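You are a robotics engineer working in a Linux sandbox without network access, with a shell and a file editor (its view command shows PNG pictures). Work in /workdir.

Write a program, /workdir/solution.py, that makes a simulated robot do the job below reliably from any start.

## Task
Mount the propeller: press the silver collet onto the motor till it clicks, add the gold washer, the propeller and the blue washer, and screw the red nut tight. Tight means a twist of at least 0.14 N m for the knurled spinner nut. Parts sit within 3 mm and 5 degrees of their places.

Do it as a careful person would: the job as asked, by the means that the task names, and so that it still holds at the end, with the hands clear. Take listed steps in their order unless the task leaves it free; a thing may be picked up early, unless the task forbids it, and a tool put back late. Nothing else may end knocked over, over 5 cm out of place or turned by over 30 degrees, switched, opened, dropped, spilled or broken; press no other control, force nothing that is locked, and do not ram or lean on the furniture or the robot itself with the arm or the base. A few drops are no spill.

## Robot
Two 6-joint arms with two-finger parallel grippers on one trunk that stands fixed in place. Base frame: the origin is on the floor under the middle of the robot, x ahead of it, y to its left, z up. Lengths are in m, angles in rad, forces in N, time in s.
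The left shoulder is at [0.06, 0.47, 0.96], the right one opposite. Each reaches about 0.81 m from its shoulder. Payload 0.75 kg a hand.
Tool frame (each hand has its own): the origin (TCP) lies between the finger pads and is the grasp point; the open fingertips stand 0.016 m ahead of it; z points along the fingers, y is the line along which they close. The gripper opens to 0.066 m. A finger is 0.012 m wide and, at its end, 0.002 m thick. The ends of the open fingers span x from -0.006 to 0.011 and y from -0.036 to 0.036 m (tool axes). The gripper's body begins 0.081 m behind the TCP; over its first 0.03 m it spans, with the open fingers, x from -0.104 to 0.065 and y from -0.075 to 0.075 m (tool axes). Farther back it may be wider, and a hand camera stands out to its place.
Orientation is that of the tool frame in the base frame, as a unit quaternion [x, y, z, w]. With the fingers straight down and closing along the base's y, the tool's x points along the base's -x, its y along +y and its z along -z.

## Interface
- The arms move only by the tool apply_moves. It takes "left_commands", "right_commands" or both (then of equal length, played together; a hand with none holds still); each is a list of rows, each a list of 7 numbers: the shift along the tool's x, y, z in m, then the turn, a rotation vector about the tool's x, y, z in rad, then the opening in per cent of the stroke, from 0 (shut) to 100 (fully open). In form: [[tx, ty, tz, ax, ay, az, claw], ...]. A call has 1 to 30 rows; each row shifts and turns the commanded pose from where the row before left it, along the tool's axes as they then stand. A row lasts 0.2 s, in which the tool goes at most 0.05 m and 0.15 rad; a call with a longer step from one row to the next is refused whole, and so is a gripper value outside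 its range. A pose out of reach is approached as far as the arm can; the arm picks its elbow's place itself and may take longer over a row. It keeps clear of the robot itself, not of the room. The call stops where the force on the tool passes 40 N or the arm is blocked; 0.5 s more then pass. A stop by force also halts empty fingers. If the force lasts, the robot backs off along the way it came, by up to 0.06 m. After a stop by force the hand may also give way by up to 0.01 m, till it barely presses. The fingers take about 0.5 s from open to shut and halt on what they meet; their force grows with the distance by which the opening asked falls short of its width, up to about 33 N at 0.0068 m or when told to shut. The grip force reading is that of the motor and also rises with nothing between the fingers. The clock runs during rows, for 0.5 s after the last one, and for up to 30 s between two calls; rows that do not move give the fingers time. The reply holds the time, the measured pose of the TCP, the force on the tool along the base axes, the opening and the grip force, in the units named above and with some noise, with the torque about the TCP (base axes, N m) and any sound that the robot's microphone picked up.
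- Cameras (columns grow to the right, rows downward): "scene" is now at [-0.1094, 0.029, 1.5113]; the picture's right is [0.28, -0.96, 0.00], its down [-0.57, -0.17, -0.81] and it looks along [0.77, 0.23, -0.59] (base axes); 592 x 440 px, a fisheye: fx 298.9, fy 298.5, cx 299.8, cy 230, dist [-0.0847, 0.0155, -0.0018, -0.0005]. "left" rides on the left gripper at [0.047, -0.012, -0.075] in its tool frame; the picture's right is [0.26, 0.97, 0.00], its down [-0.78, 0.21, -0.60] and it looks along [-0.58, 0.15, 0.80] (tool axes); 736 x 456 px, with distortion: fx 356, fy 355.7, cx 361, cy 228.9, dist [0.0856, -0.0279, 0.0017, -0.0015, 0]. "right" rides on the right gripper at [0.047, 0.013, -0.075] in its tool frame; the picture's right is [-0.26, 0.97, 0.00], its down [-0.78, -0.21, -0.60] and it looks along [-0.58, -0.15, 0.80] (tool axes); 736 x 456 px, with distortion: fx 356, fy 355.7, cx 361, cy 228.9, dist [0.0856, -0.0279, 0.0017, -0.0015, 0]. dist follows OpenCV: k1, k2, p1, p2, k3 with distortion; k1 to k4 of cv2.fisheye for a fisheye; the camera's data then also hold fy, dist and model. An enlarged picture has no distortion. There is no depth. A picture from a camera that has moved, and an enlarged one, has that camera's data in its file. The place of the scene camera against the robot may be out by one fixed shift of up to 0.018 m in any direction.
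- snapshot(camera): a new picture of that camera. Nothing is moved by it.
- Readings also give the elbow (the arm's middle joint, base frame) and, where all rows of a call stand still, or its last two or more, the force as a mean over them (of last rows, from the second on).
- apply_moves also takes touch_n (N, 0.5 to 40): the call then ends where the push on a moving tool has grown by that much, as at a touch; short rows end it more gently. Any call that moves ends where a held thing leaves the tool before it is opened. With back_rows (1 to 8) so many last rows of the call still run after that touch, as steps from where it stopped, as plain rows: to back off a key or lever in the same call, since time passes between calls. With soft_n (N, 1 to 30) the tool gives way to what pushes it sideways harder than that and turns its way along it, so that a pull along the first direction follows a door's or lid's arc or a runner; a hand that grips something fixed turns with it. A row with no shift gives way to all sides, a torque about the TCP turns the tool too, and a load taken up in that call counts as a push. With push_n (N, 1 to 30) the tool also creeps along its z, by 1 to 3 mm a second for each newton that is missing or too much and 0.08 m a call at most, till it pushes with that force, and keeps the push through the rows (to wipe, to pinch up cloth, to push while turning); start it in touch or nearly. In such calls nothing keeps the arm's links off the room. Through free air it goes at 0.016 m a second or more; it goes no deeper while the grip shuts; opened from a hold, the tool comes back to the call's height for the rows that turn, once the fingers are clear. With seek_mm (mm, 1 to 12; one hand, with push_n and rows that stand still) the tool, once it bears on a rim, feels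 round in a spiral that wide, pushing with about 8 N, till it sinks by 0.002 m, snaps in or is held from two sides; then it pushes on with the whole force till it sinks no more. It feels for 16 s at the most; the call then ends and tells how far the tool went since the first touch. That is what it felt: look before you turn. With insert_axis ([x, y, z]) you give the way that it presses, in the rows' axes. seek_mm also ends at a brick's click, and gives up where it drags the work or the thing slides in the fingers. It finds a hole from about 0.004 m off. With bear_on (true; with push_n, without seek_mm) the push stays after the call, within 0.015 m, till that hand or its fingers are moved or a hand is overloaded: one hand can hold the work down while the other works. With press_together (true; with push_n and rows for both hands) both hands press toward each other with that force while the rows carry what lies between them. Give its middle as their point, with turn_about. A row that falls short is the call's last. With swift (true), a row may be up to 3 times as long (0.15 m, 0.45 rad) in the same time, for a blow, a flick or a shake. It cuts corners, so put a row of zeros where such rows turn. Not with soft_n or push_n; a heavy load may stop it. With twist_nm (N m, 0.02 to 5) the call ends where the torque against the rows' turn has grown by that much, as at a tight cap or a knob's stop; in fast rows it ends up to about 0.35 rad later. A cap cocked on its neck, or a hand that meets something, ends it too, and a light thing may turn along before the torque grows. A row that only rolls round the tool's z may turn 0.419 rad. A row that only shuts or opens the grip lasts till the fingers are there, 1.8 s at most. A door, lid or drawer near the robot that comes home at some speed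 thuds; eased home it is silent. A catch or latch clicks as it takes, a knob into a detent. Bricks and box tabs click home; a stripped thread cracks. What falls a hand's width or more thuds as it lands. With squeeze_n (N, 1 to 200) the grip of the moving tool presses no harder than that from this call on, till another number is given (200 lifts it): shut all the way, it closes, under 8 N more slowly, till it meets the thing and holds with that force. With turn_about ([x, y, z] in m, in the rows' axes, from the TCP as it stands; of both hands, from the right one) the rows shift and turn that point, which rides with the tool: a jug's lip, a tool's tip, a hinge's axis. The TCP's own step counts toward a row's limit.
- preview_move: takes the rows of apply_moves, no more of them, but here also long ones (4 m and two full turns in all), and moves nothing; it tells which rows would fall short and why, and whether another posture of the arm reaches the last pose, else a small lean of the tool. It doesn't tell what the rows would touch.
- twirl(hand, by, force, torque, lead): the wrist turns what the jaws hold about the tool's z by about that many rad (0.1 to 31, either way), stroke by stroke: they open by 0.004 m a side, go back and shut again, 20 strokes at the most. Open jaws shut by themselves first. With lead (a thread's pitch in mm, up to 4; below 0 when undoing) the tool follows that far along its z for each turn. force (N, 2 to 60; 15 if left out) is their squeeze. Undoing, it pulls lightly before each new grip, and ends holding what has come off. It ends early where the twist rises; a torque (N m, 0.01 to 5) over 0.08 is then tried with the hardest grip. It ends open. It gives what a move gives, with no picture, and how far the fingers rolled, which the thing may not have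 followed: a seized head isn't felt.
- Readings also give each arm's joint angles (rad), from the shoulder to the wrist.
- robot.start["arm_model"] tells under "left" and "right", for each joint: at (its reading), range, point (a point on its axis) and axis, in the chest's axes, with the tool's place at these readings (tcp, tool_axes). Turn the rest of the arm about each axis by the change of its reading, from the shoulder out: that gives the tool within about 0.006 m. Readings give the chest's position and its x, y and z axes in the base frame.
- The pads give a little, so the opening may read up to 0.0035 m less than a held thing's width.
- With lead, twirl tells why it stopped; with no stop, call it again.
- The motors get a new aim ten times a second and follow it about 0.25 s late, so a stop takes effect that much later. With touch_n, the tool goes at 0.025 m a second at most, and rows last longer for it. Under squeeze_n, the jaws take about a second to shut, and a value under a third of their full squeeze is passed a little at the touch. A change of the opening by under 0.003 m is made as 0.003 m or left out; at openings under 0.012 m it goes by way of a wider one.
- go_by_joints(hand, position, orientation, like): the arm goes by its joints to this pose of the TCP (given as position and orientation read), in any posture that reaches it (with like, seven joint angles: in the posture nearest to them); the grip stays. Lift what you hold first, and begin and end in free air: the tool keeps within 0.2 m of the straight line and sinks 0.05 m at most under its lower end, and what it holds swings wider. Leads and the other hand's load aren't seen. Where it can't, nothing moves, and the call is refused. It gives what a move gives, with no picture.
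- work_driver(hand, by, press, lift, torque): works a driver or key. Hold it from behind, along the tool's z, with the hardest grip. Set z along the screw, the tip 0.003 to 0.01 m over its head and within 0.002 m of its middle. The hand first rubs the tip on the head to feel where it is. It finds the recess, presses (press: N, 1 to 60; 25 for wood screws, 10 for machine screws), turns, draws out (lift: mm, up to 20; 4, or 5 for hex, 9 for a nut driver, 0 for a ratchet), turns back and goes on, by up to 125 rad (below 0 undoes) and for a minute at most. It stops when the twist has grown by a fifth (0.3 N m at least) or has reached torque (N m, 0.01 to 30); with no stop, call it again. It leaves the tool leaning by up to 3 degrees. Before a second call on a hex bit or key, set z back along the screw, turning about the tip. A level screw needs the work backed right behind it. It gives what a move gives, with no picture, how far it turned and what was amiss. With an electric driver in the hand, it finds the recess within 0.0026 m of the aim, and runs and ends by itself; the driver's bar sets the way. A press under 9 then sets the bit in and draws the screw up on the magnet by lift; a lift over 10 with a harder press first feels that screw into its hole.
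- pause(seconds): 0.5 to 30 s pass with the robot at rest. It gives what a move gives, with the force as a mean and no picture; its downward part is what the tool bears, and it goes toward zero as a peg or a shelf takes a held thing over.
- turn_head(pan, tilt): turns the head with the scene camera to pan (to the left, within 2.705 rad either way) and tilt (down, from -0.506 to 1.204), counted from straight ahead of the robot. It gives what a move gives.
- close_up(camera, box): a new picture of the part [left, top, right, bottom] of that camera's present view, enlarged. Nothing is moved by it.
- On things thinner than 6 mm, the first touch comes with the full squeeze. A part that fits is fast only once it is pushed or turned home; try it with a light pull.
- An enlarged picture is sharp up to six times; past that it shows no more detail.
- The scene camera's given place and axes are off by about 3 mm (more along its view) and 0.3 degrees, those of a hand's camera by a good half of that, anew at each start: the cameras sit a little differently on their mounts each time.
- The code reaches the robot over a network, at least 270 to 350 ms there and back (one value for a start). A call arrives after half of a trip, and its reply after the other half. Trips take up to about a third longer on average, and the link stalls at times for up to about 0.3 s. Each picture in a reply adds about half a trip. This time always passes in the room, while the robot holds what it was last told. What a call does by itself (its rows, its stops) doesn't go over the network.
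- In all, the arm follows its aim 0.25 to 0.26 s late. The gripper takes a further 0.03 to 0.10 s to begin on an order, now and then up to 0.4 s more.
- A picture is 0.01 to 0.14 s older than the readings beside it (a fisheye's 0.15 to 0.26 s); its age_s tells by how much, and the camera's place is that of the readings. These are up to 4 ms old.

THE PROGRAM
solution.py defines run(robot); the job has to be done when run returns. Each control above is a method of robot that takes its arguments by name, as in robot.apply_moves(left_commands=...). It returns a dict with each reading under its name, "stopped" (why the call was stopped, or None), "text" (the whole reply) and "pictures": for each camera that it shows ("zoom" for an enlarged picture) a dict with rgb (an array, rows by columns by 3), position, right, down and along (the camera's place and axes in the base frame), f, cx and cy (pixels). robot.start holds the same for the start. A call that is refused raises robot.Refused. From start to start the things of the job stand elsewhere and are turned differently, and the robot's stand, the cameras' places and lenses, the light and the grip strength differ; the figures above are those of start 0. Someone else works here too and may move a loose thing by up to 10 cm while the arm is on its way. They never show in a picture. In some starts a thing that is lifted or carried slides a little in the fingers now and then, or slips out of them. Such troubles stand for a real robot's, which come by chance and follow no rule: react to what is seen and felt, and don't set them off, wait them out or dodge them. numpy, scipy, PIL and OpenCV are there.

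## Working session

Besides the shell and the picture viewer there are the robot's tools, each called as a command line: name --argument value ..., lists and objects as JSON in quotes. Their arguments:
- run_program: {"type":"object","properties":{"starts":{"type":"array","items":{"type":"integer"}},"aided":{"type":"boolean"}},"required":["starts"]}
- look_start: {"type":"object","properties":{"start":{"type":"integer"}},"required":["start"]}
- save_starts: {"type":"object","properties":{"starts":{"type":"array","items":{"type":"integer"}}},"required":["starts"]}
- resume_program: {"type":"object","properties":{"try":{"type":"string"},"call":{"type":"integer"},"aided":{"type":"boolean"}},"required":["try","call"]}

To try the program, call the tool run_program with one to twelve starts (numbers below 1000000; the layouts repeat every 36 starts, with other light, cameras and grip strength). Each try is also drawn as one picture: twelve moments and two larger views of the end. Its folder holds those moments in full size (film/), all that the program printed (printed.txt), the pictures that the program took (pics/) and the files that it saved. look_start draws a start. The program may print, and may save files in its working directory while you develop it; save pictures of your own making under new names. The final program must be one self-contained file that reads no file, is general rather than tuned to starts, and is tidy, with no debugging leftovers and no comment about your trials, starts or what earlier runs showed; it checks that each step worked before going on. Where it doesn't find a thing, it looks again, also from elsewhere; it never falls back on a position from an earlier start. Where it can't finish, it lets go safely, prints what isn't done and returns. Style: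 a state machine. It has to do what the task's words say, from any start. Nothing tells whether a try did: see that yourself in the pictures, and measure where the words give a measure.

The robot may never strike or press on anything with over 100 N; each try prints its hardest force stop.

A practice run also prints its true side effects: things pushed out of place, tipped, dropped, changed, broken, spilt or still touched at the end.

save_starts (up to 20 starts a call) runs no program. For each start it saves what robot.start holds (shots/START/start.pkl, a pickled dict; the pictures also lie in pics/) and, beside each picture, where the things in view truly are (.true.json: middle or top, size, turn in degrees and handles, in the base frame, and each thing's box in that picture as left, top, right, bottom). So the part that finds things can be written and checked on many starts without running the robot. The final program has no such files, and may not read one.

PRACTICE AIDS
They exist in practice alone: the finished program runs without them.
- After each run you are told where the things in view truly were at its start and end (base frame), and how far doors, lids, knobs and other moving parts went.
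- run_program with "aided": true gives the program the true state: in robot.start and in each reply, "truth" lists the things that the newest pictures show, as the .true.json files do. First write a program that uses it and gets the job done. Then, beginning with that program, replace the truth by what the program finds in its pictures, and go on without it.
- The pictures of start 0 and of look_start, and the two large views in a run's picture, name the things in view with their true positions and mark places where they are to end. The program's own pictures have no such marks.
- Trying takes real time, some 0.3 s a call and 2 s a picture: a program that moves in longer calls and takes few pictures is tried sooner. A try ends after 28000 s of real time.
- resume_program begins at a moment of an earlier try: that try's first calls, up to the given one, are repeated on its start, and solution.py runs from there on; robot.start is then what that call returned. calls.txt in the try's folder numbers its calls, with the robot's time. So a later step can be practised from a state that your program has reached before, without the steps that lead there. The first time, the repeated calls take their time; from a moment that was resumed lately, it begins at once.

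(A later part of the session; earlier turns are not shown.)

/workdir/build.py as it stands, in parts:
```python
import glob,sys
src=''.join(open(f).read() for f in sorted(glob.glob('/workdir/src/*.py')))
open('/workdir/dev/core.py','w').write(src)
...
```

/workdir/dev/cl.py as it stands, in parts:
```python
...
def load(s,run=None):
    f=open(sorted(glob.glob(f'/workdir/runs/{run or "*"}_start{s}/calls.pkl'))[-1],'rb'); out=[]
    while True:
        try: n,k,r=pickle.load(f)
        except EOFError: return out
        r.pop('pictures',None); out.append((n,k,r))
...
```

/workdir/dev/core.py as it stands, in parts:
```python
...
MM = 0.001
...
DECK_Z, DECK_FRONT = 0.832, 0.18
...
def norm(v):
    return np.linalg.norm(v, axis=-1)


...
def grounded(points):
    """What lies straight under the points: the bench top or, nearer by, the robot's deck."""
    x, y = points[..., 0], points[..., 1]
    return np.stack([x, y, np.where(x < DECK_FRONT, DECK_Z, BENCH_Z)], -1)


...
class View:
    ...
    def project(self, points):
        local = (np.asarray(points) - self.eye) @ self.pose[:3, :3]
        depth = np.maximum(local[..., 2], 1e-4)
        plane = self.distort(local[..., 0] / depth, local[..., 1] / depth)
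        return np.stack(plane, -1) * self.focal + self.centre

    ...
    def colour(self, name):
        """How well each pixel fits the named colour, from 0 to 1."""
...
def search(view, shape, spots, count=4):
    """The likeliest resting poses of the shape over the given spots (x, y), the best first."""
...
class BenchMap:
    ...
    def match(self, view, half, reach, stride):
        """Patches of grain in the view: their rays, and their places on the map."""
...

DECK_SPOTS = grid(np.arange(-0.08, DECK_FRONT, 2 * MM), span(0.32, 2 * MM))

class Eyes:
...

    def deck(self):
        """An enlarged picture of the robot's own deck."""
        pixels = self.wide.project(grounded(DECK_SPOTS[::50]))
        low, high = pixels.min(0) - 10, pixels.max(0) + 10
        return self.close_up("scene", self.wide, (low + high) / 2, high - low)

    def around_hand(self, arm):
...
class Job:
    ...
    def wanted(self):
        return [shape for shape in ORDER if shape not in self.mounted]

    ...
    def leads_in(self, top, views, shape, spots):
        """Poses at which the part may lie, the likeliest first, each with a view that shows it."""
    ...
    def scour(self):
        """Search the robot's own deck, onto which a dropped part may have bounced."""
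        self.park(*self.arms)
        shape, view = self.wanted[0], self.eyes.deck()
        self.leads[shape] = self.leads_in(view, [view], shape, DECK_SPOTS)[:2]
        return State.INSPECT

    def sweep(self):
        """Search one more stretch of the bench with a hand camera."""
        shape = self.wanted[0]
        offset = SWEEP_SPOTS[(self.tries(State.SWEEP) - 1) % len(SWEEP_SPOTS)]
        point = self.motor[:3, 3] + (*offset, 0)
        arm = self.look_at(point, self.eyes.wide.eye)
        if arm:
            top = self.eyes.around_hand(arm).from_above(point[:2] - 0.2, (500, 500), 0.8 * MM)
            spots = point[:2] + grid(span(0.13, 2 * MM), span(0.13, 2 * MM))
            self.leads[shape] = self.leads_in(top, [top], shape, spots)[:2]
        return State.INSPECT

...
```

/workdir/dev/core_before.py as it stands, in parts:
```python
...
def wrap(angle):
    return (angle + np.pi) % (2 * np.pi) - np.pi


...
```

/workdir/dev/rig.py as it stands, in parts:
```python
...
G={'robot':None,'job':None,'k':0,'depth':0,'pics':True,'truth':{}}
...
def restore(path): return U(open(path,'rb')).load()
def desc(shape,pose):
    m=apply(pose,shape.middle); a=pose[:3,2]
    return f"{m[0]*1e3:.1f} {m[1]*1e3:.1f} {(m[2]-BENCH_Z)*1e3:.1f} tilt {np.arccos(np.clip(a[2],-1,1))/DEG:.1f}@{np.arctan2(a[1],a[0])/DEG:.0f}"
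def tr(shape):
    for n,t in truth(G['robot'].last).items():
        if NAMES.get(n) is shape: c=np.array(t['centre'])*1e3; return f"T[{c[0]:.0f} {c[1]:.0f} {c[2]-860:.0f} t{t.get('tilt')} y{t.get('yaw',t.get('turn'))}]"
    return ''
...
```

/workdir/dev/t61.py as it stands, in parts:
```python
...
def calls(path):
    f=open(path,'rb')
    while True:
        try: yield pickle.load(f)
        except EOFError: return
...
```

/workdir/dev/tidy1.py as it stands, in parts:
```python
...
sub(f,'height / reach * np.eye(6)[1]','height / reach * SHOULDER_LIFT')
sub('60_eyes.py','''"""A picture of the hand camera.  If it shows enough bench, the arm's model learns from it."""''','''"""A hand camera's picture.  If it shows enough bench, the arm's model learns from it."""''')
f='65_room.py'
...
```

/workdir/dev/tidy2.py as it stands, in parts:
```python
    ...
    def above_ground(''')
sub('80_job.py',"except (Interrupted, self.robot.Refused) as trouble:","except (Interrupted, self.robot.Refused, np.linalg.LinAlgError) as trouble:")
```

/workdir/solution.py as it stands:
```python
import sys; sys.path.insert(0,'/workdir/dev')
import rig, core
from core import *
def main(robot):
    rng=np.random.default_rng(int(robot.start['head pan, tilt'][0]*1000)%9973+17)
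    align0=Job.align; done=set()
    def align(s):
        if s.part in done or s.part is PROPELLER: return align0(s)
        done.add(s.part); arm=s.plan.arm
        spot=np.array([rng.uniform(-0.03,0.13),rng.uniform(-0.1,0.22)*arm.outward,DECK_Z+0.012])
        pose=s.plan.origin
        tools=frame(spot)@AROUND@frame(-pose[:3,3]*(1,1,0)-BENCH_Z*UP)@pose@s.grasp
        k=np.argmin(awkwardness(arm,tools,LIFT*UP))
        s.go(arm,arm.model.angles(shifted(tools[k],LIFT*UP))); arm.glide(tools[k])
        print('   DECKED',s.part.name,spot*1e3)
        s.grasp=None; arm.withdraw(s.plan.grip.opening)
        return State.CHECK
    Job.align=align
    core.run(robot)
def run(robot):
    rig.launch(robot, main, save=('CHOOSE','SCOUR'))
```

View /workdir/v/a.png

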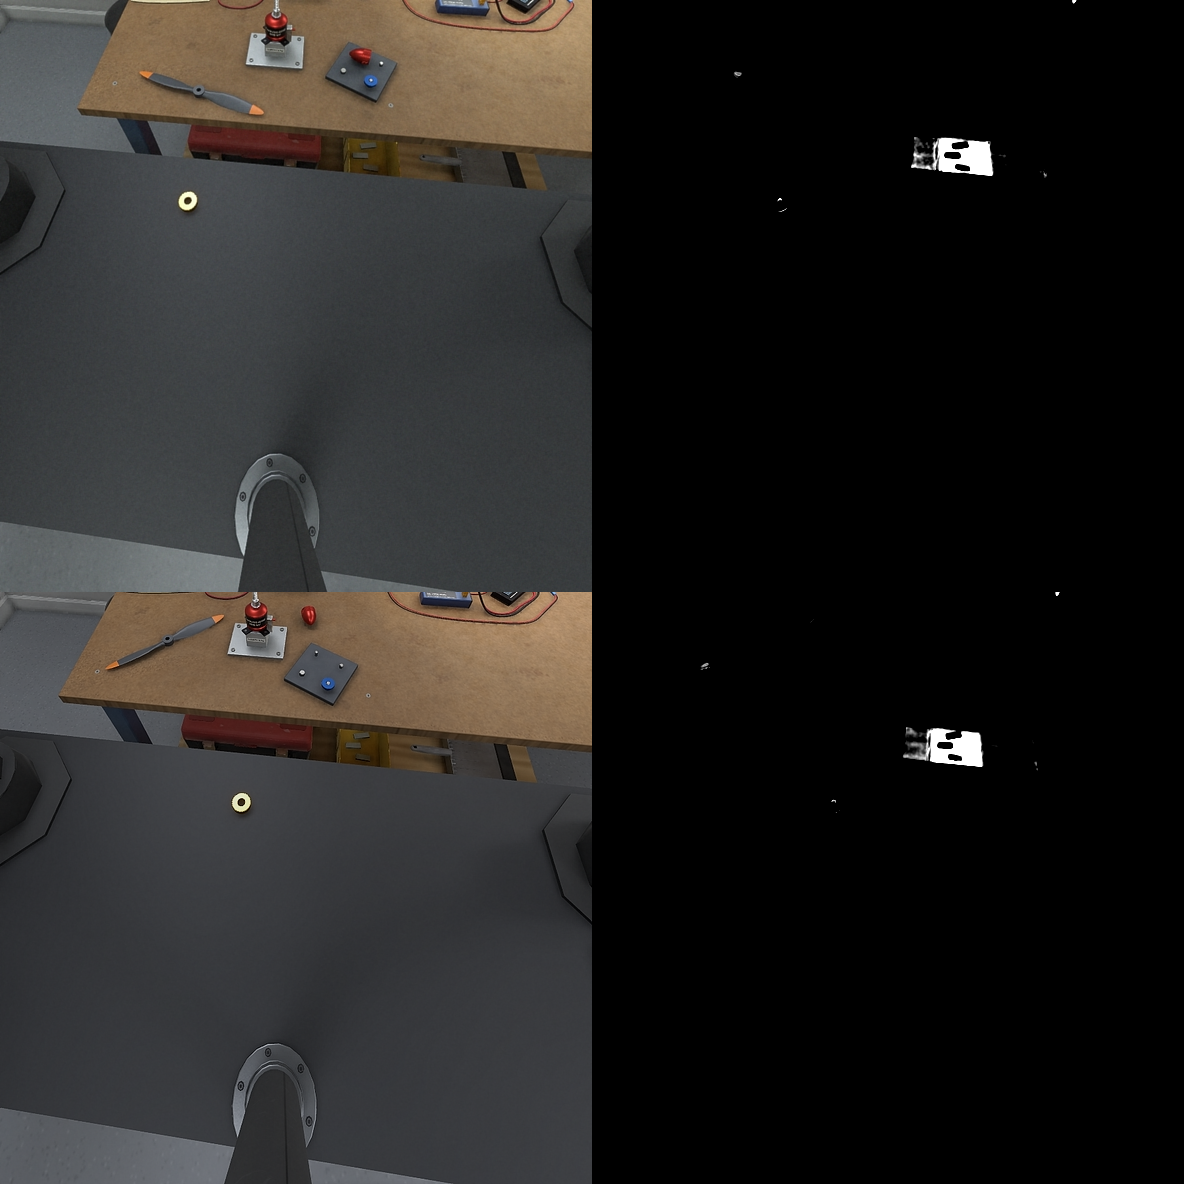

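```bash
cd /workdir && cat > dev/tidy3.py <<'EOF'
def sub(f,a,b):
    f='/workdir/src/'+f; s=open(f).read(); assert s.count(a)==1,(f,a,s.count(a)); open(f,'w').write(s.replace(a,b))
sub('60_eyes.py','''    def deck(self):
        """An enlarged picture of the robot's own deck."""
        pixels = self.wide.project(grounded(DECK_SPOTS[::50]))
        low, high = pixels.min(0) - 10, pixels.max(0) + 10
        return self.close_up("scene", self.wide, (low + high) / 2, high - low)
''','''    def deck(self, colour):
        """An enlarged picture of the robot's own deck.  Parts glare from straight above, so
        whatever stands out from the plain deck counts as having the given colour."""
        pixels = self.wide.project(grounded(DECK_SPOTS))
        low, high = pixels.min(0), pixels.max(0)
        view = self.close_up("scene", self.wide, (low + high) / 2, high - low + 20)
        tones = view.tones()
        view.maps[colour] = np.clip(2 * norm(tones - np.median(tones, (0, 1))) - 1, 0, 1)
        return view
''')
sub('60_eyes.py','np.arange(-0.08, DECK_FRONT, 2 * MM)','np.arange(-0.1, DECK_FRONT - 10 * MM, 2 * MM)')
sub('80_job.py','''        shape, view = self.wanted[0], self.eyes.deck()
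''','''        shape = self.wanted[0]
        view = self.eyes.deck(shape.colour)
''')
EOF
python3 dev/tidy3.py && python3 build.py && cat > dev/t63.py <<'EOF'
import sys,glob; sys.path.insert(0,'/workdir/dev')
import rig, wrap
from core import *
for d in sorted(glob.glob('runs/034_*'))+['runs/032_start218']:
    cks={int(f.split('ck_')[1].split('_')[0]):f for f in glob.glob(f'{d}/ck_*_SCOUR.pkl')}; job=None
    for i,(n,kw,r) in enumerate(wrap.calls(f'{d}/calls.pkl')):
        if job is not None and n=='close_up':
            class R:
                def close_up(s,**k): return r
            job.eyes.robot=R(); shape=job.wanted[0]; v=job.eyes.deck(shape.colour)
            L=job.leads_in(v,[v],shape,DECK_SPOTS); rig.G['robot']=type('x',(),{'last':r})
            print(d[-3:],i,shape.name,rig.tr(shape),*[rig.desc(shape,p) for p,_ in L[:2]],sep=' | '); job=None; rig.G['robot']=None
        if i in cks: job=rig.restore(cks[i])
EOF
python3 dev/t63.py; grep -n -B12 -A3 "REC\|slipped" runs/034_start231/out.txt | sed -n '/SEAT gold/,/RECOVER gold/p' | cut -c1-200 | head -30
```

```text
231 | 188 | silver collet | T[15 19 -21 t96 y-99.0] | 4.3 22.8 -4.0 tilt 1.5@-67
231 | 295 | gold washer | T[-5 -2 -20 t0 y-82.0] | 2.4 -4.1 -17.0 tilt 19.0@178 | 7.5 -16.3 -14.0 tilt 88.7@72
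231 | 494 | blue washer | T[-34 23 -25 t0 y23.0] | -28.2 20.9 -25.5 tilt 0.2@18
231 | 642 | red nut | T[40 91 -13 t91 y69.0] | 29.3 83.7 -13.0 tilt 90.8@-133 | 45.3 89.7 -13.0 tilt 88.4@-16
234 | 167 | silver collet | T[44 -152 -21 t96 y132.0] | 62.2 -145.7 -22.0 tilt 96.6@-158
234 | 284 | gold washer | T[89 10 -20 t0 y62.0] | 94.7 10.5 -17.0 tilt 21.4@-179 | 92.0 0.8 -14.0 tilt 88.6@78
234 | 409 | blue washer | T[80 -195 -25 t0 y-67.0] | 82.7 -195.4 -25.5 tilt 0.4@130 | 72.7 -185.0 -6.5 tilt 0.1@-2
234 | 527 | red nut | T[35 -195 -14 t104 y-90.0] | 35.9 -194.6 -13.0 tilt 93.3@-150 | 48.7 -199.2 -13.0 tilt 94.0@-52
235 | 161 | silver collet | T[0 88 -21 t96 y-163.0] | 6.2 75.8 -4.0 tilt 2.7@-179
235 | 290 | gold washer | T[102 166 -20 t0 y145.0] | 100.8 169.1 -17.0 tilt 22.2@-137 | 114.0 174.9 -14.0 tilt 88.0@31
235 | 342 | gold washer | T[102 166 -20 t0 y145.0] | 100.8 169.1 -17.0 tilt 22.2@-137 | 113.8 175.3 -14.0 tilt 88.1@31
235 | 400 | gold washer | T[102 166 -20 t0 y145.0] | 100.8 169.1 -17.0 tilt 22.2@-137 | 113.6 175.3 -14.0 tilt 88.1@31
236 | 152 | silver collet | T[142 -15 -21 t96 y-73.0] | 126.1 -13.6 -4.1 tilt 4.4@158 | 144.5 -14.3 -22.0 tilt 98.5@0
236 | 286 | gold washer | T[93 87 -20 t0 y-106.0] | 97.2 89.0 -17.0 tilt 20.8@-173 | 83.5 81.9 -14.0 tilt 89.0@30
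236 | 341 | gold washer | T[93 87 -20 t0 y-106.0] | 97.1 89.0 -17.0 tilt 20.8@-173 | 87.7 78.2 -14.0 tilt 89.2@105
236 | 398 | gold washer | T[93 87 -20 t0 y-106.0] | 97.1 89.0 -17.0 tilt 20.8@-173 | 83.3 82.0 -14.0 tilt 88.7@30
218 | 82 | red nut | T[37 92 -14 t104 y-77.0] | 37.7 90.0 -8.5 tilt 2.2@-139 | 25.9 85.6 -13.0 tilt 88.4@-160
277-== SEAT gold washer call 321 clock 967 cpu 245 rss 354
278-   [322] glide x1 left [ -2.1  10.3 -10.6  -0.1   0.3   1.1] F [2.6 0.1 0.8] Tq [-0.04, -0.1, 0.1] w 22.4 | held [  1.8 -10.4 168.6] tilt 0.3
279-   [327] settle x5 left [ -7.3  11.1 -13.6  -2.7  -1.5   0. ] F [ 0.5 -0.1  1.9] Tq [0.03, -0.03, -0.01] w 22.4 | held [  6.9 -10.3 169.3] tilt 3.1
280-   [328] STOP stopped in row 2 (left hand): the held thing left the tool; the commanded pose is now the measured one
281-   [328] seek 2s F [-0.7  0.7 -1.1] Tq [0.04, -0.12, 0.07] w 0.0 HEARD thud | held [  5.6 -10.1 162.6] tilt 3.5
282-   [330] glide x2 left [ 0.4 -0.1  1.  -0.   0.   0.2] F [ 2.4 -0.9  0.8] Tq [0.08, 0.1, -0.08] w 0.0 | held [  5.1 -10.  161.1] tilt 3.5
283-== ALIGN gold washer call 330 clock 984 cpu 245 rss 354
284-   [331] travel left via 2 q [-0.08, 0.01, 1.76, -0.66, 1.15, -1.86] left [-0.  -0.1  0.2 -0.   0.1 -0.3] w 0.0 
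285:ALIGN was interrupted: the part has slipped out
286:== RECOVER gold washer call 331 clock 986 cpu 245 rss 354
```

```bash
cd /workdir && sed -n 248,277p runs/034_start231/out.txt | cut -c1-220; grep -n -B14 -A2 "RECOVER silver" runs/034_start231/out.txt | cut -c1-200 | head -24
```

```text
   learn surprise [ 0.5  0.1  0.8 -0.3  0.3 -0.2] rest [-0.  -0.1  0.8 -0.2  0.3 -0.1]
   tri gold washer: 209.8 58.4 9.8 tilt 7.6@11 sc 0.03 T[-5 -2 -20 t0 y-82.0]  f044
   [287] travel left via 0 q [-1.33, 0.67, 1.05, 0.31, 1.23, 2.02] left [-0.  -0.   0.2  0.2 -0.3  0.1] w 65.6 
   learn surprise [-0.2 -0.5  0.6  0.1 -0.   0. ] rest [-0.2 -0.5  1.4 -0.1  0.2 -0.1]
   tri gold washer: 208.9 -32.8 14.2 tilt 90.7@89 sc 0.01 T[-5 -2 -20 t0 y-82.0]  f045
   [290] travel left via 0 q [-1.33, 0.61, 1.16, 0.31, 1.19, 2.01] left [ 0.1 -0.4  0.9  0.2 -0.6 -0. ] w 65.6 
   learn surprise [ 0.9  0.1 -0.1  0.1  0.2  0. ] rest [ 0.3 -0.2  1.4 -0.   0.5 -0. ]
   tri gold washer: 213.9 -15.4 13.9 tilt 89.6@113 sc 0.02 T[-5 -2 -20 t0 y-82.0]  f046
== SCOUR gold washer call 292 clock 872 cpu 239 rss 354
   [294] travel left via 1 q [0.52, -0.24, 1.6, -0.0, 1.78, 0.52] left [ 0.4  0.1 -0.   0.   0.1  0.4] w 65.6 
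== INSPECT gold washer call 295 clock 888 cpu 240 rss 354
   [297] travel right via 0 q [1.65, 0.56, 1.32, -0.14, 1.33, -1.4] left [-0.1  0.   0.1  0.3  0.1 -0.3] w 66.0 
   tri gold washer: -4.2 0.9 -21.4 tilt 0.5@-36 sc 0.45 T[-5 -2 -20 t0 y-82.0] UNPLACED f047
== CHOOSE gold washer call 299 clock 900 cpu 241 rss 354
   plan gold washer cost 0.0 left h 8.5 lean -40 sh 0.0 
== PICK gold washer call 299 clock 900 cpu 242 rss 354
   [301] travel right via 0 q [-0.52, -0.24, 1.6, 0.0, 1.78, -0.52] left [ 0.2 -0.   0.2 -0.2 -0.1  0. ] w 66.0 
   [304] travel left via 1 q [-2.0, 0.59, 1.61, 0.87, 0.92, 1.25] left [-0.2  0.2 -0.1 -0.1  0.1  0.1] w 39.6 
   fit[pick] gold washer: -5.5 -0.1 -21.2 tilt 1.8@23 sup 0.11 cov 0.59 col 0.29 moved [-1.4 -1.1  0.2 -1.   1.2  0. ] T[-5 -2 -20 t0 y-82.0] UNPLACED f048
   [307] glide x1 left [-0.8  1.2  2.5 -0.5 -0.   0.1] F [-1.  -1.6  2.3] Tq [0.09, -0.03, 0.13] w 39.6 
   [307] settle x0 left [-0.8  1.2  2.5 -0.5 -0.   0.1] F [-1.  -1.6  2.3] Tq [0.09, -0.03, 0.13] w 39.6 
   [308] glide x1 left [-0.8  0.8 -5.5 -0.3 -0.1  0. ] F [-1.1 -0.8  0.5] Tq [0.05, -0.05, 0.12] w 39.6 
   [313] settle x5 left [-0.1 -0.8 -1.1 -3.3  0.4  1.8] F [1.1 2.9 0.6] Tq [-0.05, -0.05, -0.06] w 39.6 
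   [314] grip 0 F [2.8 4.1 0.5] Tq [-0.07, 0.06, -0.09] w 22.4 ff 27.9
   [315] glide x1 left [ 4.4  6.8 -9.5 -0.  -0.   1.1] F [ 0.2 -0.2 -3.9] Tq [-0.08, 0.03, -0.12] w 22.4 
== ALIGN gold washer call 315 clock 945 cpu 242 rss 354
   [318] travel left via 2 q [-0.11, 0.02, 1.78, -0.71, 1.1, -1.85] left [ 2.3 -0.8  3.1 -0.8 -0.7  2.3] w 22.4 
   learn surprise [-1.1  0.7 -1.4  0.1 -0.5  0. ] rest [-0.   0.6 -0.1  0.  -0.1 -0. ]
   in_fingers gold washer: 414.1 282.1 188.4 tilt 2.5@128 sup 0.43 cov 1.00 col 0.91 moved(tool) [11.9  1.  10.6  0.1  2.1  0.1] T[412 278 188 t2 y-102.0]  f049
== SEAT gold washer call 321 clock 967 cpu 245 rss 354
77-   [96] travel left via 2 q [-0.46, 0.34, 1.62, 0.56, 1.19, 1.37] left [-0.2  0.1  0.   0.3  0.2  0.1] w 65.6 
78-   learn surprise [ 0.4  0.3 -0.5 -0.1  0.   0. ] rest [ 0.4  0.1 -0.5  0.   0.   0.1]
79-   tri silver collet: 444.9 340.6 15.6 tilt 100.7@91 sc 0.11 T[15 19 -21 t96 y-99.0]  f014
80-== CHOOSE silver collet call 98 clock 302 cpu 89 rss 304
81-   plan silver collet cost 4.1 left h 26.0 lean -55 sh 1.5 
82-== PICK silver collet call 98 clock 302 cpu 89 rss 304
83-   [100] travel left via 2 q [0.06, 0.51, 1.64, -0.87, 1.21, 1.96] left [ 0.   0.2 -0.2 -0.1  0.1 -0.3] w 19.2 
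84-   learn surprise [-0.1  0.5 -0.3  0.2  0.1 -0. ] rest [ 0.2  0.3 -0.8  0.2  0.1  0. ]
85-   fit[pick] silver collet: 445.2 339.3 16.1 tilt 100.4@91 sup 0.12 cov 0.52 col 0.38 moved [ 0.4 -1.3  0.3  0.4  0.1  0.3] T[15 19 -21 t96 y-99.0]  f015
86-   [103] glide x1 left [ 1.1 -0.9  4.4 -0.  -0.5  0.1] F [1.4 0.3 2.2] Tq [-0.06, 0.11, -0.11] w 19.2 
87-   [104] settle x1 left [ 1.   0.2  2.6 -0.1 -0.4  0.1] F [ 0.7 -0.2 -2.6] Tq [0.08, -0.08, 0.06] w 19.2 
88-   [105] glide x1 left [-0.2 -0.5 -0.4 -0.  -0.   0.3] F [ 1.2 -0.2  1.1] Tq [-0.01, 0.05, -0.14] w 19.2 
89-   [105] settle x0 left [-0.2 -0.5 -1.4 -0.  -0.   0.3] F [ 1.2 -0.2  1.1] Tq [-0.01, 0.05, -0.14] w 19.2 
90-   [106] grip 0 F [ 1.  -0.2  1.3] Tq [0.06, 0.02, -0.08] w 0.0 ff 20.0
91:== RECOVER silver collet call 106 clock 326 cpu 90 rss 304
92-   [107] grip 12 F [-0.6 -0.2  1.7] Tq [0.07, -0.11, 0.03] w 12.0 ff 0.1
93-   [108] travel left via 0 q [0.04, 0.4, 1.75, -0.92, 1.11, 2.06] left [-0.  -0.3 -0.  -0.1 -0.1 -0.2] w 12.0 
```

```bash
cd /workdir && python3 - <<'EOF'
import pickle,glob,re,collections
def calls(path):
    f=open(path,'rb')
    while True:
        try: yield pickle.load(f)
        except EOFError: return
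for i,(n,kw,r) in enumerate(calls('runs/034_start231/calls.pkl')):
    if i in (308,310,313): print(i,[k for k in r if k not in ('pictures',)][-8:], [l for l in r['text'].split('\n') if not re.match(r'(left|right)[_ ]|chest|head|clock|truth',l)][:6])
C=collections.Counter(); E={}
for d in sorted(glob.glob('runs/03[34]_*')+glob.glob('runs/02[24]_*')):
    for i,(n,kw,r) in enumerate(calls(d+'/calls.pkl')):
        if n in('apply_moves','go_by_joints') and 'text' in r:
            for l in r['text'].split('\n'):
                if not re.match(r'(left|right)[_ ]|chest|head|clock|truth',l):
                    k=re.sub(r'-?[\d.]+','#',l)[:230]; C[k]+=1; E.setdefault(k,[]).append(f'{d[5:8]}_{d[-3:]}:{i}')
for k,c in C.most_common(25): print(c,k,E[k][:6])
EOF
```

```text
308 ['right_finger_force', 'right_joint angles', 'right_elbow', "left joints allow a turn about the tool's z of", 'chest position', 'chest axes', 'head pan, tilt', 'truth'] []
310 ['right_finger_force', 'right_joint angles', 'right_elbow', "left joints allow a turn about the tool's z of", 'chest position', 'chest axes', 'head pan, tilt', 'truth'] []
313 ['right_finger_force', 'right_joint angles', 'right_elbow', "left joints allow a turn about the tool's z of", 'chest position', 'chest axes', 'head pan, tilt', 'truth'] []
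197 stops so far: #, the hardest at # N ['024_215:59', '024_215:60', '024_215:61', '024_215:62', '024_215:63', '024_215:64']
133 the left tool went since the first touch: [#, #, #] ['022_192:102', '022_192:134', '022_192:168', '022_192:181', '022_192:187', '022_192:190']
85 the right tool went since the first touch: [#, #, #] ['022_192:68', '022_194:95', '022_194:127', '022_194:133', '022_194:183', '022_194:214']
83 stopped in row # (left hand): it sank and bears again, or is held from two sides; the commanded pose is now the measured one ['022_192:102', '022_192:134', '022_192:168', '022_192:181', '022_192:255', '022_193:74']
54 stopped in row # (right hand): it sank and bears again, or is held from two sides; the commanded pose is now the measured one ['022_192:68', '022_194:95', '022_194:133', '022_194:214', '022_194:226', '022_194:240']
40 heard: snap ['022_192:74', '022_193:78', '022_194:99', '022_195:74', '022_196:83', '022_197:79']
2 stopped in row # (right hand): the held thing left the tool; the commanded pose is now the measured one ['024_204:232', '033_232:234']
2 stopped in row # (left hand): the held thing left the tool; the commanded pose is now the measured one ['034_231:328', '034_231:551']
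1 stopped in row # (left hand): the force on the tool passed its limit at # N (the readings are from after the stop); the commanded pose is now the measured one ['024_215:59']
1 heard: thud ['034_231:328']
```

```bash
cd /workdir && python3 - <<'EOF'
import glob,re,numpy as np
R=[];W=[];big=[]
for f in sorted(glob.glob('runs/03[34]_*/out.txt')+glob.glob('runs/02[24]_*/out.txt')):
    for l in open(f):
        m=re.search(r'\[(\d+)\] travel (\w+) via \d+ q \[(.*?)\] left \[(.*?)\]',l)
        if m:
            e=np.abs(np.array(m[4].split(),float)); R.append(e); q=[float(x) for x in m[3].split(',')]
            if '034' not in f: W.append(q[0])
            if e.max()>1.6: big.append((f[5:17],m[1],m[3],m[4]))
R=np.array(R); print(len(R),np.percentile(R,[50,99,99.8],axis=0)); print('waist',min(W),max(W))
for b in big[:30]: print(b)
EOF
grep -B6 -A3 "\[59\] STOP" runs/024_start215/out.txt | cut -c1-200
```

```text
2239 [[0.1    0.2    0.2    0.2    0.2    0.2   ]
 [0.662  0.9    1.6    0.7    0.9    1.    ]
 [1.2524 1.3    2.3    0.9    1.4    1.5524]]
waist -1.4 1.37
('022_start192', '367', '0.53, -0.24, 1.6, -0.0, 1.78, 0.53', ' 0.6  0.5 -1.7  0.1  1.5  0.6')
('022_start196', '146', '-1.13, 0.98, 0.34, 0.39, 1.26, 2.51', '-0.  -1.2  2.2  0.1 -1.  -0.5')
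('022_start196', '342', '0.85, 0.65, 0.68, -0.05, 1.7, -2.69', '-0.2 -0.8  2.1  0.1 -1.3 -0.3')
('022_start197', '350', '-1.02, 0.77, 0.55, 0.42, 1.68, -1.29', ' 0.  -1.9  2.7  0.2 -0.9 -0.3')
('022_start197', '352', '0.53, -0.24, 1.6, -0.0, 1.78, 0.53', ' 1.5  0.2 -0.5 -0.1  0.3  2. ')
('022_start200', '307', '-0.78, 0.61, 0.75, -0.08, 1.68, -2.43', '-0.1 -1.1  1.8  0.2 -0.9  0.1')
('022_start202', '94', '-1.3, 1.17, 0.52, 0.8, 1.03, -1.24', ' 0.2  1.  -1.7 -0.1  0.4  0.6')
('024_start204', '280', '-1.13, 0.98, 0.42, 0.66, 1.65, -1.29', ' 0.3  0.9 -1.7 -0.1  0.9  0.3')
('024_start205', '195', '-1.11, 0.95, 0.72, 0.39, 1.32, -1.24', '-0.1 -0.2  1.7  0.5 -0.9 -0.4')
('024_start205', '440', '-0.99, 0.76, 0.55, 0.3, 1.7, -1.41', ' 0.   1.3 -1.9  0.5  0.7  0.1')
('024_start206', '431', '-1.1, 0.78, 0.58, 0.49, 1.47, -1.12', ' 0.   1.6 -2.   0.4  0.6  0. ')
('024_start207', '397', '0.53, -0.24, 1.6, -0.0, 1.78, 0.53', ' 0.5  0.4 -1.9 -0.1  2.   0.3')
('024_start208', '370', '-1.11, 0.76, 0.61, 0.48, 1.45, -1.21', '-0.4  0.9 -1.8  0.6  0.4  0.4')
('024_start208', '372', '0.52, -0.24, 1.6, -0.0, 1.78, 0.52', '-1.8  0.4 -0.9 -0.  -0.  -1.4')
('024_start212', '399', '-1.02, 0.84, 0.65, 0.79, 1.13, -1.15', '-0.   1.  -2.4 -0.2  1.1  0.6')
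('033_start235', '314', '-1.0, 0.75, 0.57, 0.31, 1.67, -1.4', ' 0.1  0.8 -2.3 -0.   0.9  0.5')
('033_start237', '52', '0.99, 1.08, 0.42, -0.23, 0.96, -2.74', ' 0.1  1.3 -2.1 -0.1  1.1  0.1')
('033_start237', '426', '0.68, 0.71, 0.7, 0.44, 1.36, -1.01', ' 0.1  0.7 -2.4 -0.3  0.9  1.3')
('033_start238', '340', '-0.66, 0.63, 0.71, -0.01, 1.71, -2.71', '-0.1 -0.4  0.5 -0.2 -0.6  2.5')
('033_start238', '342', '0.52, -0.24, 1.6, -0.0, 1.78, 0.52', '-0.   3.5 -2.1  0.  -1.6  2.8')
('033_start239', '126', '-0.4, 0.66, 0.92, -0.67, 1.57, -1.55', ' 0.1  0.7 -1.8 -0.2  0.8 -0.7')
('034_start231', '318', '-0.11, 0.02, 1.78, -0.71, 1.1, -1.85', ' 2.3 -0.8  3.1 -0.8 -0.7  2.3')
('034_start234', '252', '-0.71, 0.98, 0.62, -0.24, 0.95, -2.67', '-0.1 -0.7  2.2  0.1 -1.3  0.1')
('034_start234', '341', '-1.01, 0.88, 0.55, 0.38, 1.16, 2.63', '-0.5 -0.8  2.3  0.7 -1.3 -0.5')
('034_start234', '666', '0.66, 0.77, 0.59, 0.47, 1.47, -1.21', ' 0.3  1.  -2.  -0.   0.5  1.3')
   learn surprise [ 0.5 -0.2 -0.4  0.1  0.1 -0.1] rest [ 0.2  0.  -0.1  0.   0.1 -0.1]
   fit[pick] silver collet: 300.8 301.8 5.2 tilt 97.1@49 sup 0.24 cov 0.73 col 0.71 moved [-0.5  0.4 -0.6 -0.5  0.5  0.6] T[304 299 6 t96 y125.0]  f006
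   [52] glide x1 left [-1.4  0.3  0.8 -0.3  0.2  0.1] F [ 0.5 -0.4  1.5] Tq [0.0, 0.12, -0.08] w 23.7 
   [52] settle x0 left [-1.4  0.3  0.8 -0.3  0.2  0.1] F [ 0.5 -0.4  1.5] Tq [0.0, 0.12, -0.08] w 23.7 
   [53] glide x1 left [-0.5  0.  -1.4  0.2 -0.  -0.1] F [ 0.4 -0.1  4.4] Tq [0.0, 0.13, -0.1] w 23.7 
   [58] settle x5 left [-0.6 -0.1 -2.3  0.4 -0.2 -0.5] F [-2.3  4.4 20.4] Tq [0.04, 0.24, 0.02] w 23.7 
   [59] STOP stopped in row 1 (left hand): the force on the tool passed its limit at 40 N (the readings are from after the stop); the commanded pose is now the measured one
   [59] grip 0 F [-1.3 -0.4  0. ] Tq [0.05, -0.07, 0.05] w 18.0 ff 3.8
   [60] grip 24 F [-2.   0.   1.5] Tq [0.02, -0.09, 0.03] w 24.3 ff 0.1
   [66] settle x6 left [-0.6  0.7 -2.5  0.4 -0.3 -0.5] F [-1.2  0.6 18.8] Tq [0.02, 0.2, -0.04] w 24.6 
```

```bash
cd /workdir && ls && ls src dev && wc -l src/*.py && cat build.py
```

```text
__pycache__
build.py
dev
pics
runs
sheet.py
shots
solution.py
src
start0
tab.py
v
dev:
__pycache__
base.py
cam.py
cl.py
core.py
core_before.py
dbg.py
exp1.py
exp2.py
geo.pkl
geo2.pkl
leads.pkl
load.py
m1.txt
m2.txt
mock.py
mock0.txt
mock1.txt
mock10.txt
mock11.txt
mock2.txt
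mock3.txt
mock4.txt
mock5.txt
mock6.txt
mock7.txt
mock8.txt
mock9.txt
prep0.pkl
prep1.pkl
prep10.pkl
prep11.pkl
prep2.pkl
prep3.pkl
prep4.pkl
prep5.pkl
prep6.pkl
prep7.pkl
prep8.pkl
prep9.pkl
reg.py
rig.py
show.py
sol_v1.py
src_bak1
src_v1
stub.py
stub_deck.py
summ.py
survey_probe.py
t1.py
t10.py
t11.py
t12.py
t13.py
t14.py
t15.py
t16.py
t17.py
t18.py
t19.py
t2.py
t20.py
t21.py
t22.py
t23.py
t24.py
t25.py
t26.py
t27.py
t28.py
t3.py
t30.py
t31.py
t32.py
t33.py
t34.py
t35.py
t36.py
t37.py
t38.py
t39.py
t4.py
t40.py
t41.py
t42.py
t5.py
t50.py
t51.py
t52.py
t53.py
t54.py
t55.py
t6.py
t60.py
t61.py
t62.py
t63.py
t7.py
t8.py
t9.py
tidy1.py
tidy2.py
tidy3.py
tri.pkl
tt.sh
world0.pkl
world1.pkl
world10.pkl
world11.pkl
world2.pkl
world3.pkl
world4.pkl
world5.pkl
world6.pkl
world7.pkl
world8.pkl
world9.pkl
wrap.py

src:
00_head.py
10_geometry.py
20_view.py
25_hand.py
30_shapes.py
35_parts.py
38_search.py
40_bench.py
50_kinematics.py
55_arm.py
60_eyes.py
65_room.py
70_plan.py
75_wrench.py
80_job.py
    26 src/00_head.py
    83 src/10_geometry.py
   147 src/20_view.py
    36 src/25_hand.py
   282 src/30_shapes.py
    24 src/35_parts.py
   168 src/38_search.py
   116 src/40_bench.py
   127 src/50_kinematics.py
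   195 src/55_arm.py
    91 src/60_eyes.py
   106 src/65_room.py
   303 src/70_plan.py
    92 src/75_wrench.py
   596 src/80_job.py
  2392 total
import glob,sys
src=''.join(open(f).read() for f in sorted(glob.glob('/workdir/src/*.py')))
open('/workdir/dev/core.py','w').write(src)
if len(sys.argv)>1: open('/workdir/solution.py','w').write(src)
```

```bash
cd /workdir && cat src/50_kinematics.py && grep -n "def travel" -A70 src/*.py | head -150
```

```text
# ---------------------------------------------------------------- kinematics and calibration

UPPER_ARM, FOREARM, HAND_LENGTH = 0.3059, 0.3, 0.1997
JOINT_LOW = np.array([-2.9, -1.5, 0.22, -2.9, 0.25, -2.95])
JOINT_HIGH = np.array([2.9, 1.35, 2.6, 2.9, 1.98, 2.95])


def links(shoulder, angles):
    """Elbow and wrist positions and the tool's pose for (a stack of) joint angles."""
    a = np.moveaxis(angles, -1, 0)
    elbow = frame(shoulder) @ spin(2, a[0]) @ spin(1, a[1]) @ frame(UPPER_ARM * UP)
    wrist = elbow @ spin(1, a[2]) @ frame(FOREARM * UP)
    tool = wrist @ spin(2, a[3]) @ spin(1, a[4]) @ spin(2, a[5]) @ frame(HAND_LENGTH * UP)
    return elbow[..., :3, 3], wrist[..., :3, 3], tool


def forward(shoulder, angles):
    return links(shoulder, angles)[2]


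def solve(shoulder, tool):
    """Joint angles, elbow up, for (a stack of) tool poses; a straight elbow if out of reach."""
    x, y, z = np.moveaxis(tool[..., :3, 3] - HAND_LENGTH * tool[..., :3, 2] - shoulder, -1, 0)
    cosine = (x * x + y * y + z * z - UPPER_ARM ** 2 - FOREARM ** 2) / (2 * UPPER_ARM * FOREARM)
    waist, elbow = np.arctan2(y, x), np.arccos(np.clip(cosine, -1, 1))
    pitch = (np.arctan2(np.hypot(x, y), z)
             - np.arctan2(FOREARM * np.sin(elbow), UPPER_ARM + FOREARM * np.cos(elbow)))
    w = spin(1, -pitch - elbow) @ spin(2, -waist) @ tool
    return np.stack([waist, pitch, elbow, np.arctan2(w[..., 1, 2], w[..., 0, 2]),
                     np.arccos(np.clip(w[..., 2, 2], -1, 1)),
                     np.arctan2(w[..., 2, 1], -w[..., 2, 0])], -1)


def slack(angles):
    """How far the joints are from the nearest end of their working range."""
    return np.minimum(angles - JOINT_LOW, JOINT_HIGH - angles).min(-1)


class ArmModel:
    """Where the hand truly is, given the joint readings.

    Its errors are six joint offsets, a shift and turn of the camera on its mount and a shift
    of the shoulder.  What the newest picture still shows beyond these is kept as `rest`.
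    """

    PRIOR = np.r_[[1.5 * DEG] * 3, [3.5 * DEG] * 3, [1.2 * MM] * 3, [0.2 * DEG] * 3, [0.7 * MM] * 3]
    LOOSE = np.r_[PRIOR[:12], [4 * MM] * 3]
    NOISE = np.r_[[0.3 * MM] * 3, [0.08 * DEG] * 3]

    def __init__(self, shoulder, mount):
        self.shoulder, self.mount = shoulder, mount
        self.errors, self.rest = np.zeros(15), np.zeros(6)
        self.sightings = []

    def camera_with(self, errors, angles):
        tool = forward(self.shoulder + errors[12:], angles + errors[:6])
        return tool @ nudged(self.mount, errors[6:12])

    def tool(self, angles):
        tool = forward(self.shoulder + self.errors[12:], angles + self.errors[:6])
        return frame(tool[..., :3, 3] + self.rest[:3], rot(self.rest[3:]) @ tool[..., :3, :3])

    def camera(self, angles):
        return self.tool(angles) @ nudged(self.mount, self.errors[6:12])

    def angles(self, tool):
        """The joint readings at which the hand is truly at this pose."""
        tool = frame(tool[..., :3, 3] - self.rest[:3], rot(-self.rest[3:]) @ tool[..., :3, :3])
        return solve(self.shoulder + self.errors[12:], tool) - self.errors[:6]

    def room(self, angles):
        """The joints' slack, as read and in truth."""
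        bends = (angles + self.errors[:6] - JOINT_LOW)[..., [2, 4]]
        return np.minimum(slack(angles), bends.min(-1))

    def learn(self, angles, camera):
        """Take in one more sighting of the camera's true pose."""
        self.sightings.append((angles, camera))
        readings, seen = (np.array(column) for column in zip(*self.sightings[-40:]))

        def misfit(scaled):
            cameras = self.camera_with(scaled * self.LOOSE, readings)
            turns = rotvec(cameras[:, :3, :3] @ np.swapaxes(seen[:, :3, :3], 1, 2))
            gaps = np.c_[cameras[:, :3, 3] - seen[:, :3, 3], turns]
            return np.r_[(gaps / self.NOISE).ravel(), scaled]

        self.errors = least_squares(misfit, self.errors / self.LOOSE, loss="soft_l1",
                                    f_scale=2, max_nfev=12).x * self.LOOSE
        self.rest = np.zeros(6)
        tool = camera @ inverse(nudged(self.mount, self.errors[6:12]))
        self.rest = difference(tool, self.tool(angles))


HEAD_PRIOR = np.r_[[10 * MM] * 3, [0.3 * DEG] * 3]


def calibrate(head, models, shots):
    """Solve for the head camera's error and the arms' errors together.

    Each shot is (model, joint readings, located pose, rays of the hand camera, the same spots
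    as rays of the head camera).  Gives the head camera's correction and each shot's pose.
    """
    shots = [(*shot[:3], *(rays[::len(rays) // 60 + 1] for rays in shot[3:])) for shot in shots]
    first = 6 + 15 * len(models)

    def unpack(x):
        errors = x[6:first].reshape(-1, 15) * ArmModel.PRIOR
        steps = x[first:].reshape(-1, 6) * ArmModel.NOISE
        poses = [nudged(shot[2], step) for shot, step in zip(shots, steps)]
        return x[:6] * HEAD_PRIOR, errors, poses

    def misfit(x):
        correction, errors, poses = unpack(x)
        true_head, terms = nudged(head, correction), [x[:first]]
        for (model, angles, _, own, theirs), pose in zip(shots, poses):
            terms.append((on_bench(pose, own) - on_bench(true_head, theirs)).ravel() / (0.25 * MM))
            expected = model.camera_with(errors[models.index(model)], angles)
            terms.append(difference(pose, expected) / ArmModel.NOISE)
        return np.concatenate(terms)

    result = least_squares(misfit, np.zeros(first + 6 * len(shots)), method="lm", max_nfev=600)
    correction, errors, poses = unpack(result.x)
    for model, own in zip(models, errors):
        model.errors = own
    return correction, poses
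src/55_arm.py:131:    def travel(self, waypoints, speed=0.55):
src/55_arm.py-132-        """Go through the waypoints, straight in joint space."""
src/55_arm.py-133-        path = []
src/55_arm.py-134-        for start, end in zip([self.angles, *waypoints], waypoints):
src/55_arm.py-135-            count = self.rows_for(start, end, speed) + 1
src/55_arm.py-136-            t = np.arange(1, count + 1) / count
src/55_arm.py-137-            share = t - 0.4 * np.sin(2 * np.pi * t) / (2 * np.pi)
src/55_arm.py-138-            path.extend(start + share[:, None] * (end - start))
src/55_arm.py-139-        self.follow(np.array(path), afresh=True)
src/55_arm.py-140-        if np.abs(self.angles - path[-1]).max() > 5 * DEG:
src/55_arm.py-141-            self.aim = None
src/55_arm.py-142-            raise Interrupted("the arm fell short")
src/55_arm.py-143-
src/55_arm.py-144-    def glide(self, target, step=6 * MM, afresh=False):
src/55_arm.py-145-        """Go along the straight line to the target pose."""
src/55_arm.py-146-        start = self.pose
src/55_arm.py-147-        change = difference(target, start)
src/55_arm.py-148-        count = max(1, int(np.ceil(max(norm(change[:3]) / step, norm(change[3:]) / 0.05))))
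src/55_arm.py-149-        poses = np.array([nudged(start, change * k / count) for k in range(1, count + 1)])
src/55_arm.py-150-        self.follow(self.model.angles(poses), afresh)
src/55_arm.py-151-
src/55_arm.py-152-    def settle(self, target, sideways, upward, tries=5):
src/55_arm.py-153-        """Creep up to the target pose in small corrections, but no lower than the hand can go."""
src/55_arm.py-154-        for _ in range(tries):
src/55_arm.py-155-            pose = self.pose
src/55_arm.py-156-            error = difference(target, pose)
src/55_arm.py-157-            level = abs(error[2]) < upward or self.bears
src/55_arm.py-158-            if level and norm(error[:2]) < sideways and norm(error[3:]) < 1.5 * DEG:
src/55_arm.py-159-                break
src/55_arm.py-160-            error[2] *= not level
src/55_arm.py-161-            moved = self.model.tool(self.angles + 1e-4 * np.eye(6))
src/55_arm.py-162-            weights = 1 / np.r_[0.2 * MM, 0.2 * MM, 0.8 * MM, [0.5 * DEG] * 3]
src/55_arm.py-163-            rows = np.array([difference(p, pose) for p in moved]).T / 1e-4 * weights[:, None]
src/55_arm.py-164-            ease = np.array([0.5, 0.01 if level else 0.5, 0.5, 0.3, 0.3, 0.5]) * DEG
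src/55_arm.py-165-            step = np.linalg.solve(rows.T @ rows + np.diag(ease ** -2), rows.T @ (error * weights))
src/55_arm.py-166-            self.follow(self.angles + 0.8 * step[None], dwell=0)
src/55_arm.py-167-        if self.bears:
src/55_arm.py-168-            self.push(0, self.pose[:3, 3])
src/55_arm.py-169-
src/55_arm.py-170-    def seek(self):
src/55_arm.py-171-        """Go down and feel round, till what the hand holds has slipped on and sinks no more."""
src/55_arm.py-172-        self.regain()
src/55_arm.py-173-        lower = self.model.angles(shifted(self.pose, -10 * MM * UP))
src/55_arm.py-174-        step = inverse(forward(self.shoulder, self.angles)) @ forward(self.shoulder, lower)
src/55_arm.py-175-        self.aim = None
src/55_arm.py-176-        self.send(np.zeros((2, 6)), push_n=6, seek_mm=6, insert_axis=unit(step[:3, 3]).tolist())
src/55_arm.py-177-
src/55_arm.py-178-    def push(self, force, point):
src/55_arm.py-179-        """Bear straight up (below zero: down) at the point, by the joints' springs alone."""
src/55_arm.py-180-        self.regain()
src/55_arm.py-181-        moved = self.model.tool(self.angles + 1e-4 * np.eye(6)) @ inverse(self.pose)
src/55_arm.py-182-        torques = force * (moved[:, 2] @ np.r_[point, 1] - point[2]) / 1e-4
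src/55_arm.py-183-        sag, play = softness(self.angles)
src/55_arm.py-184-        aim = self.angles + sag + GIVE * torques + play * np.tanh(torques / 0.3)
src/55_arm.py-185-        return self.command(np.linspace(self.aim, aim, 5)[[1, 2, 3, 4, 4]])
src/55_arm.py-186-
src/55_arm.py-187-    def grip(self, opening, squeeze=200):
src/55_arm.py-188-        self.opening = opening
src/55_arm.py-189-        if self.send(np.zeros((1, 6)), squeeze_n=squeeze):
src/55_arm.py-190-            self.aim = None
src/55_arm.py-191-
src/55_arm.py-192-    def withdraw(self, opening):
src/55_arm.py-193-        """Open the fingers so far, and draw them up and away."""
src/55_arm.py-194-        self.grip(opening)
src/55_arm.py-195-        self.travel([self.raised(self.angles, 55 * MM)], speed=0.25)
```

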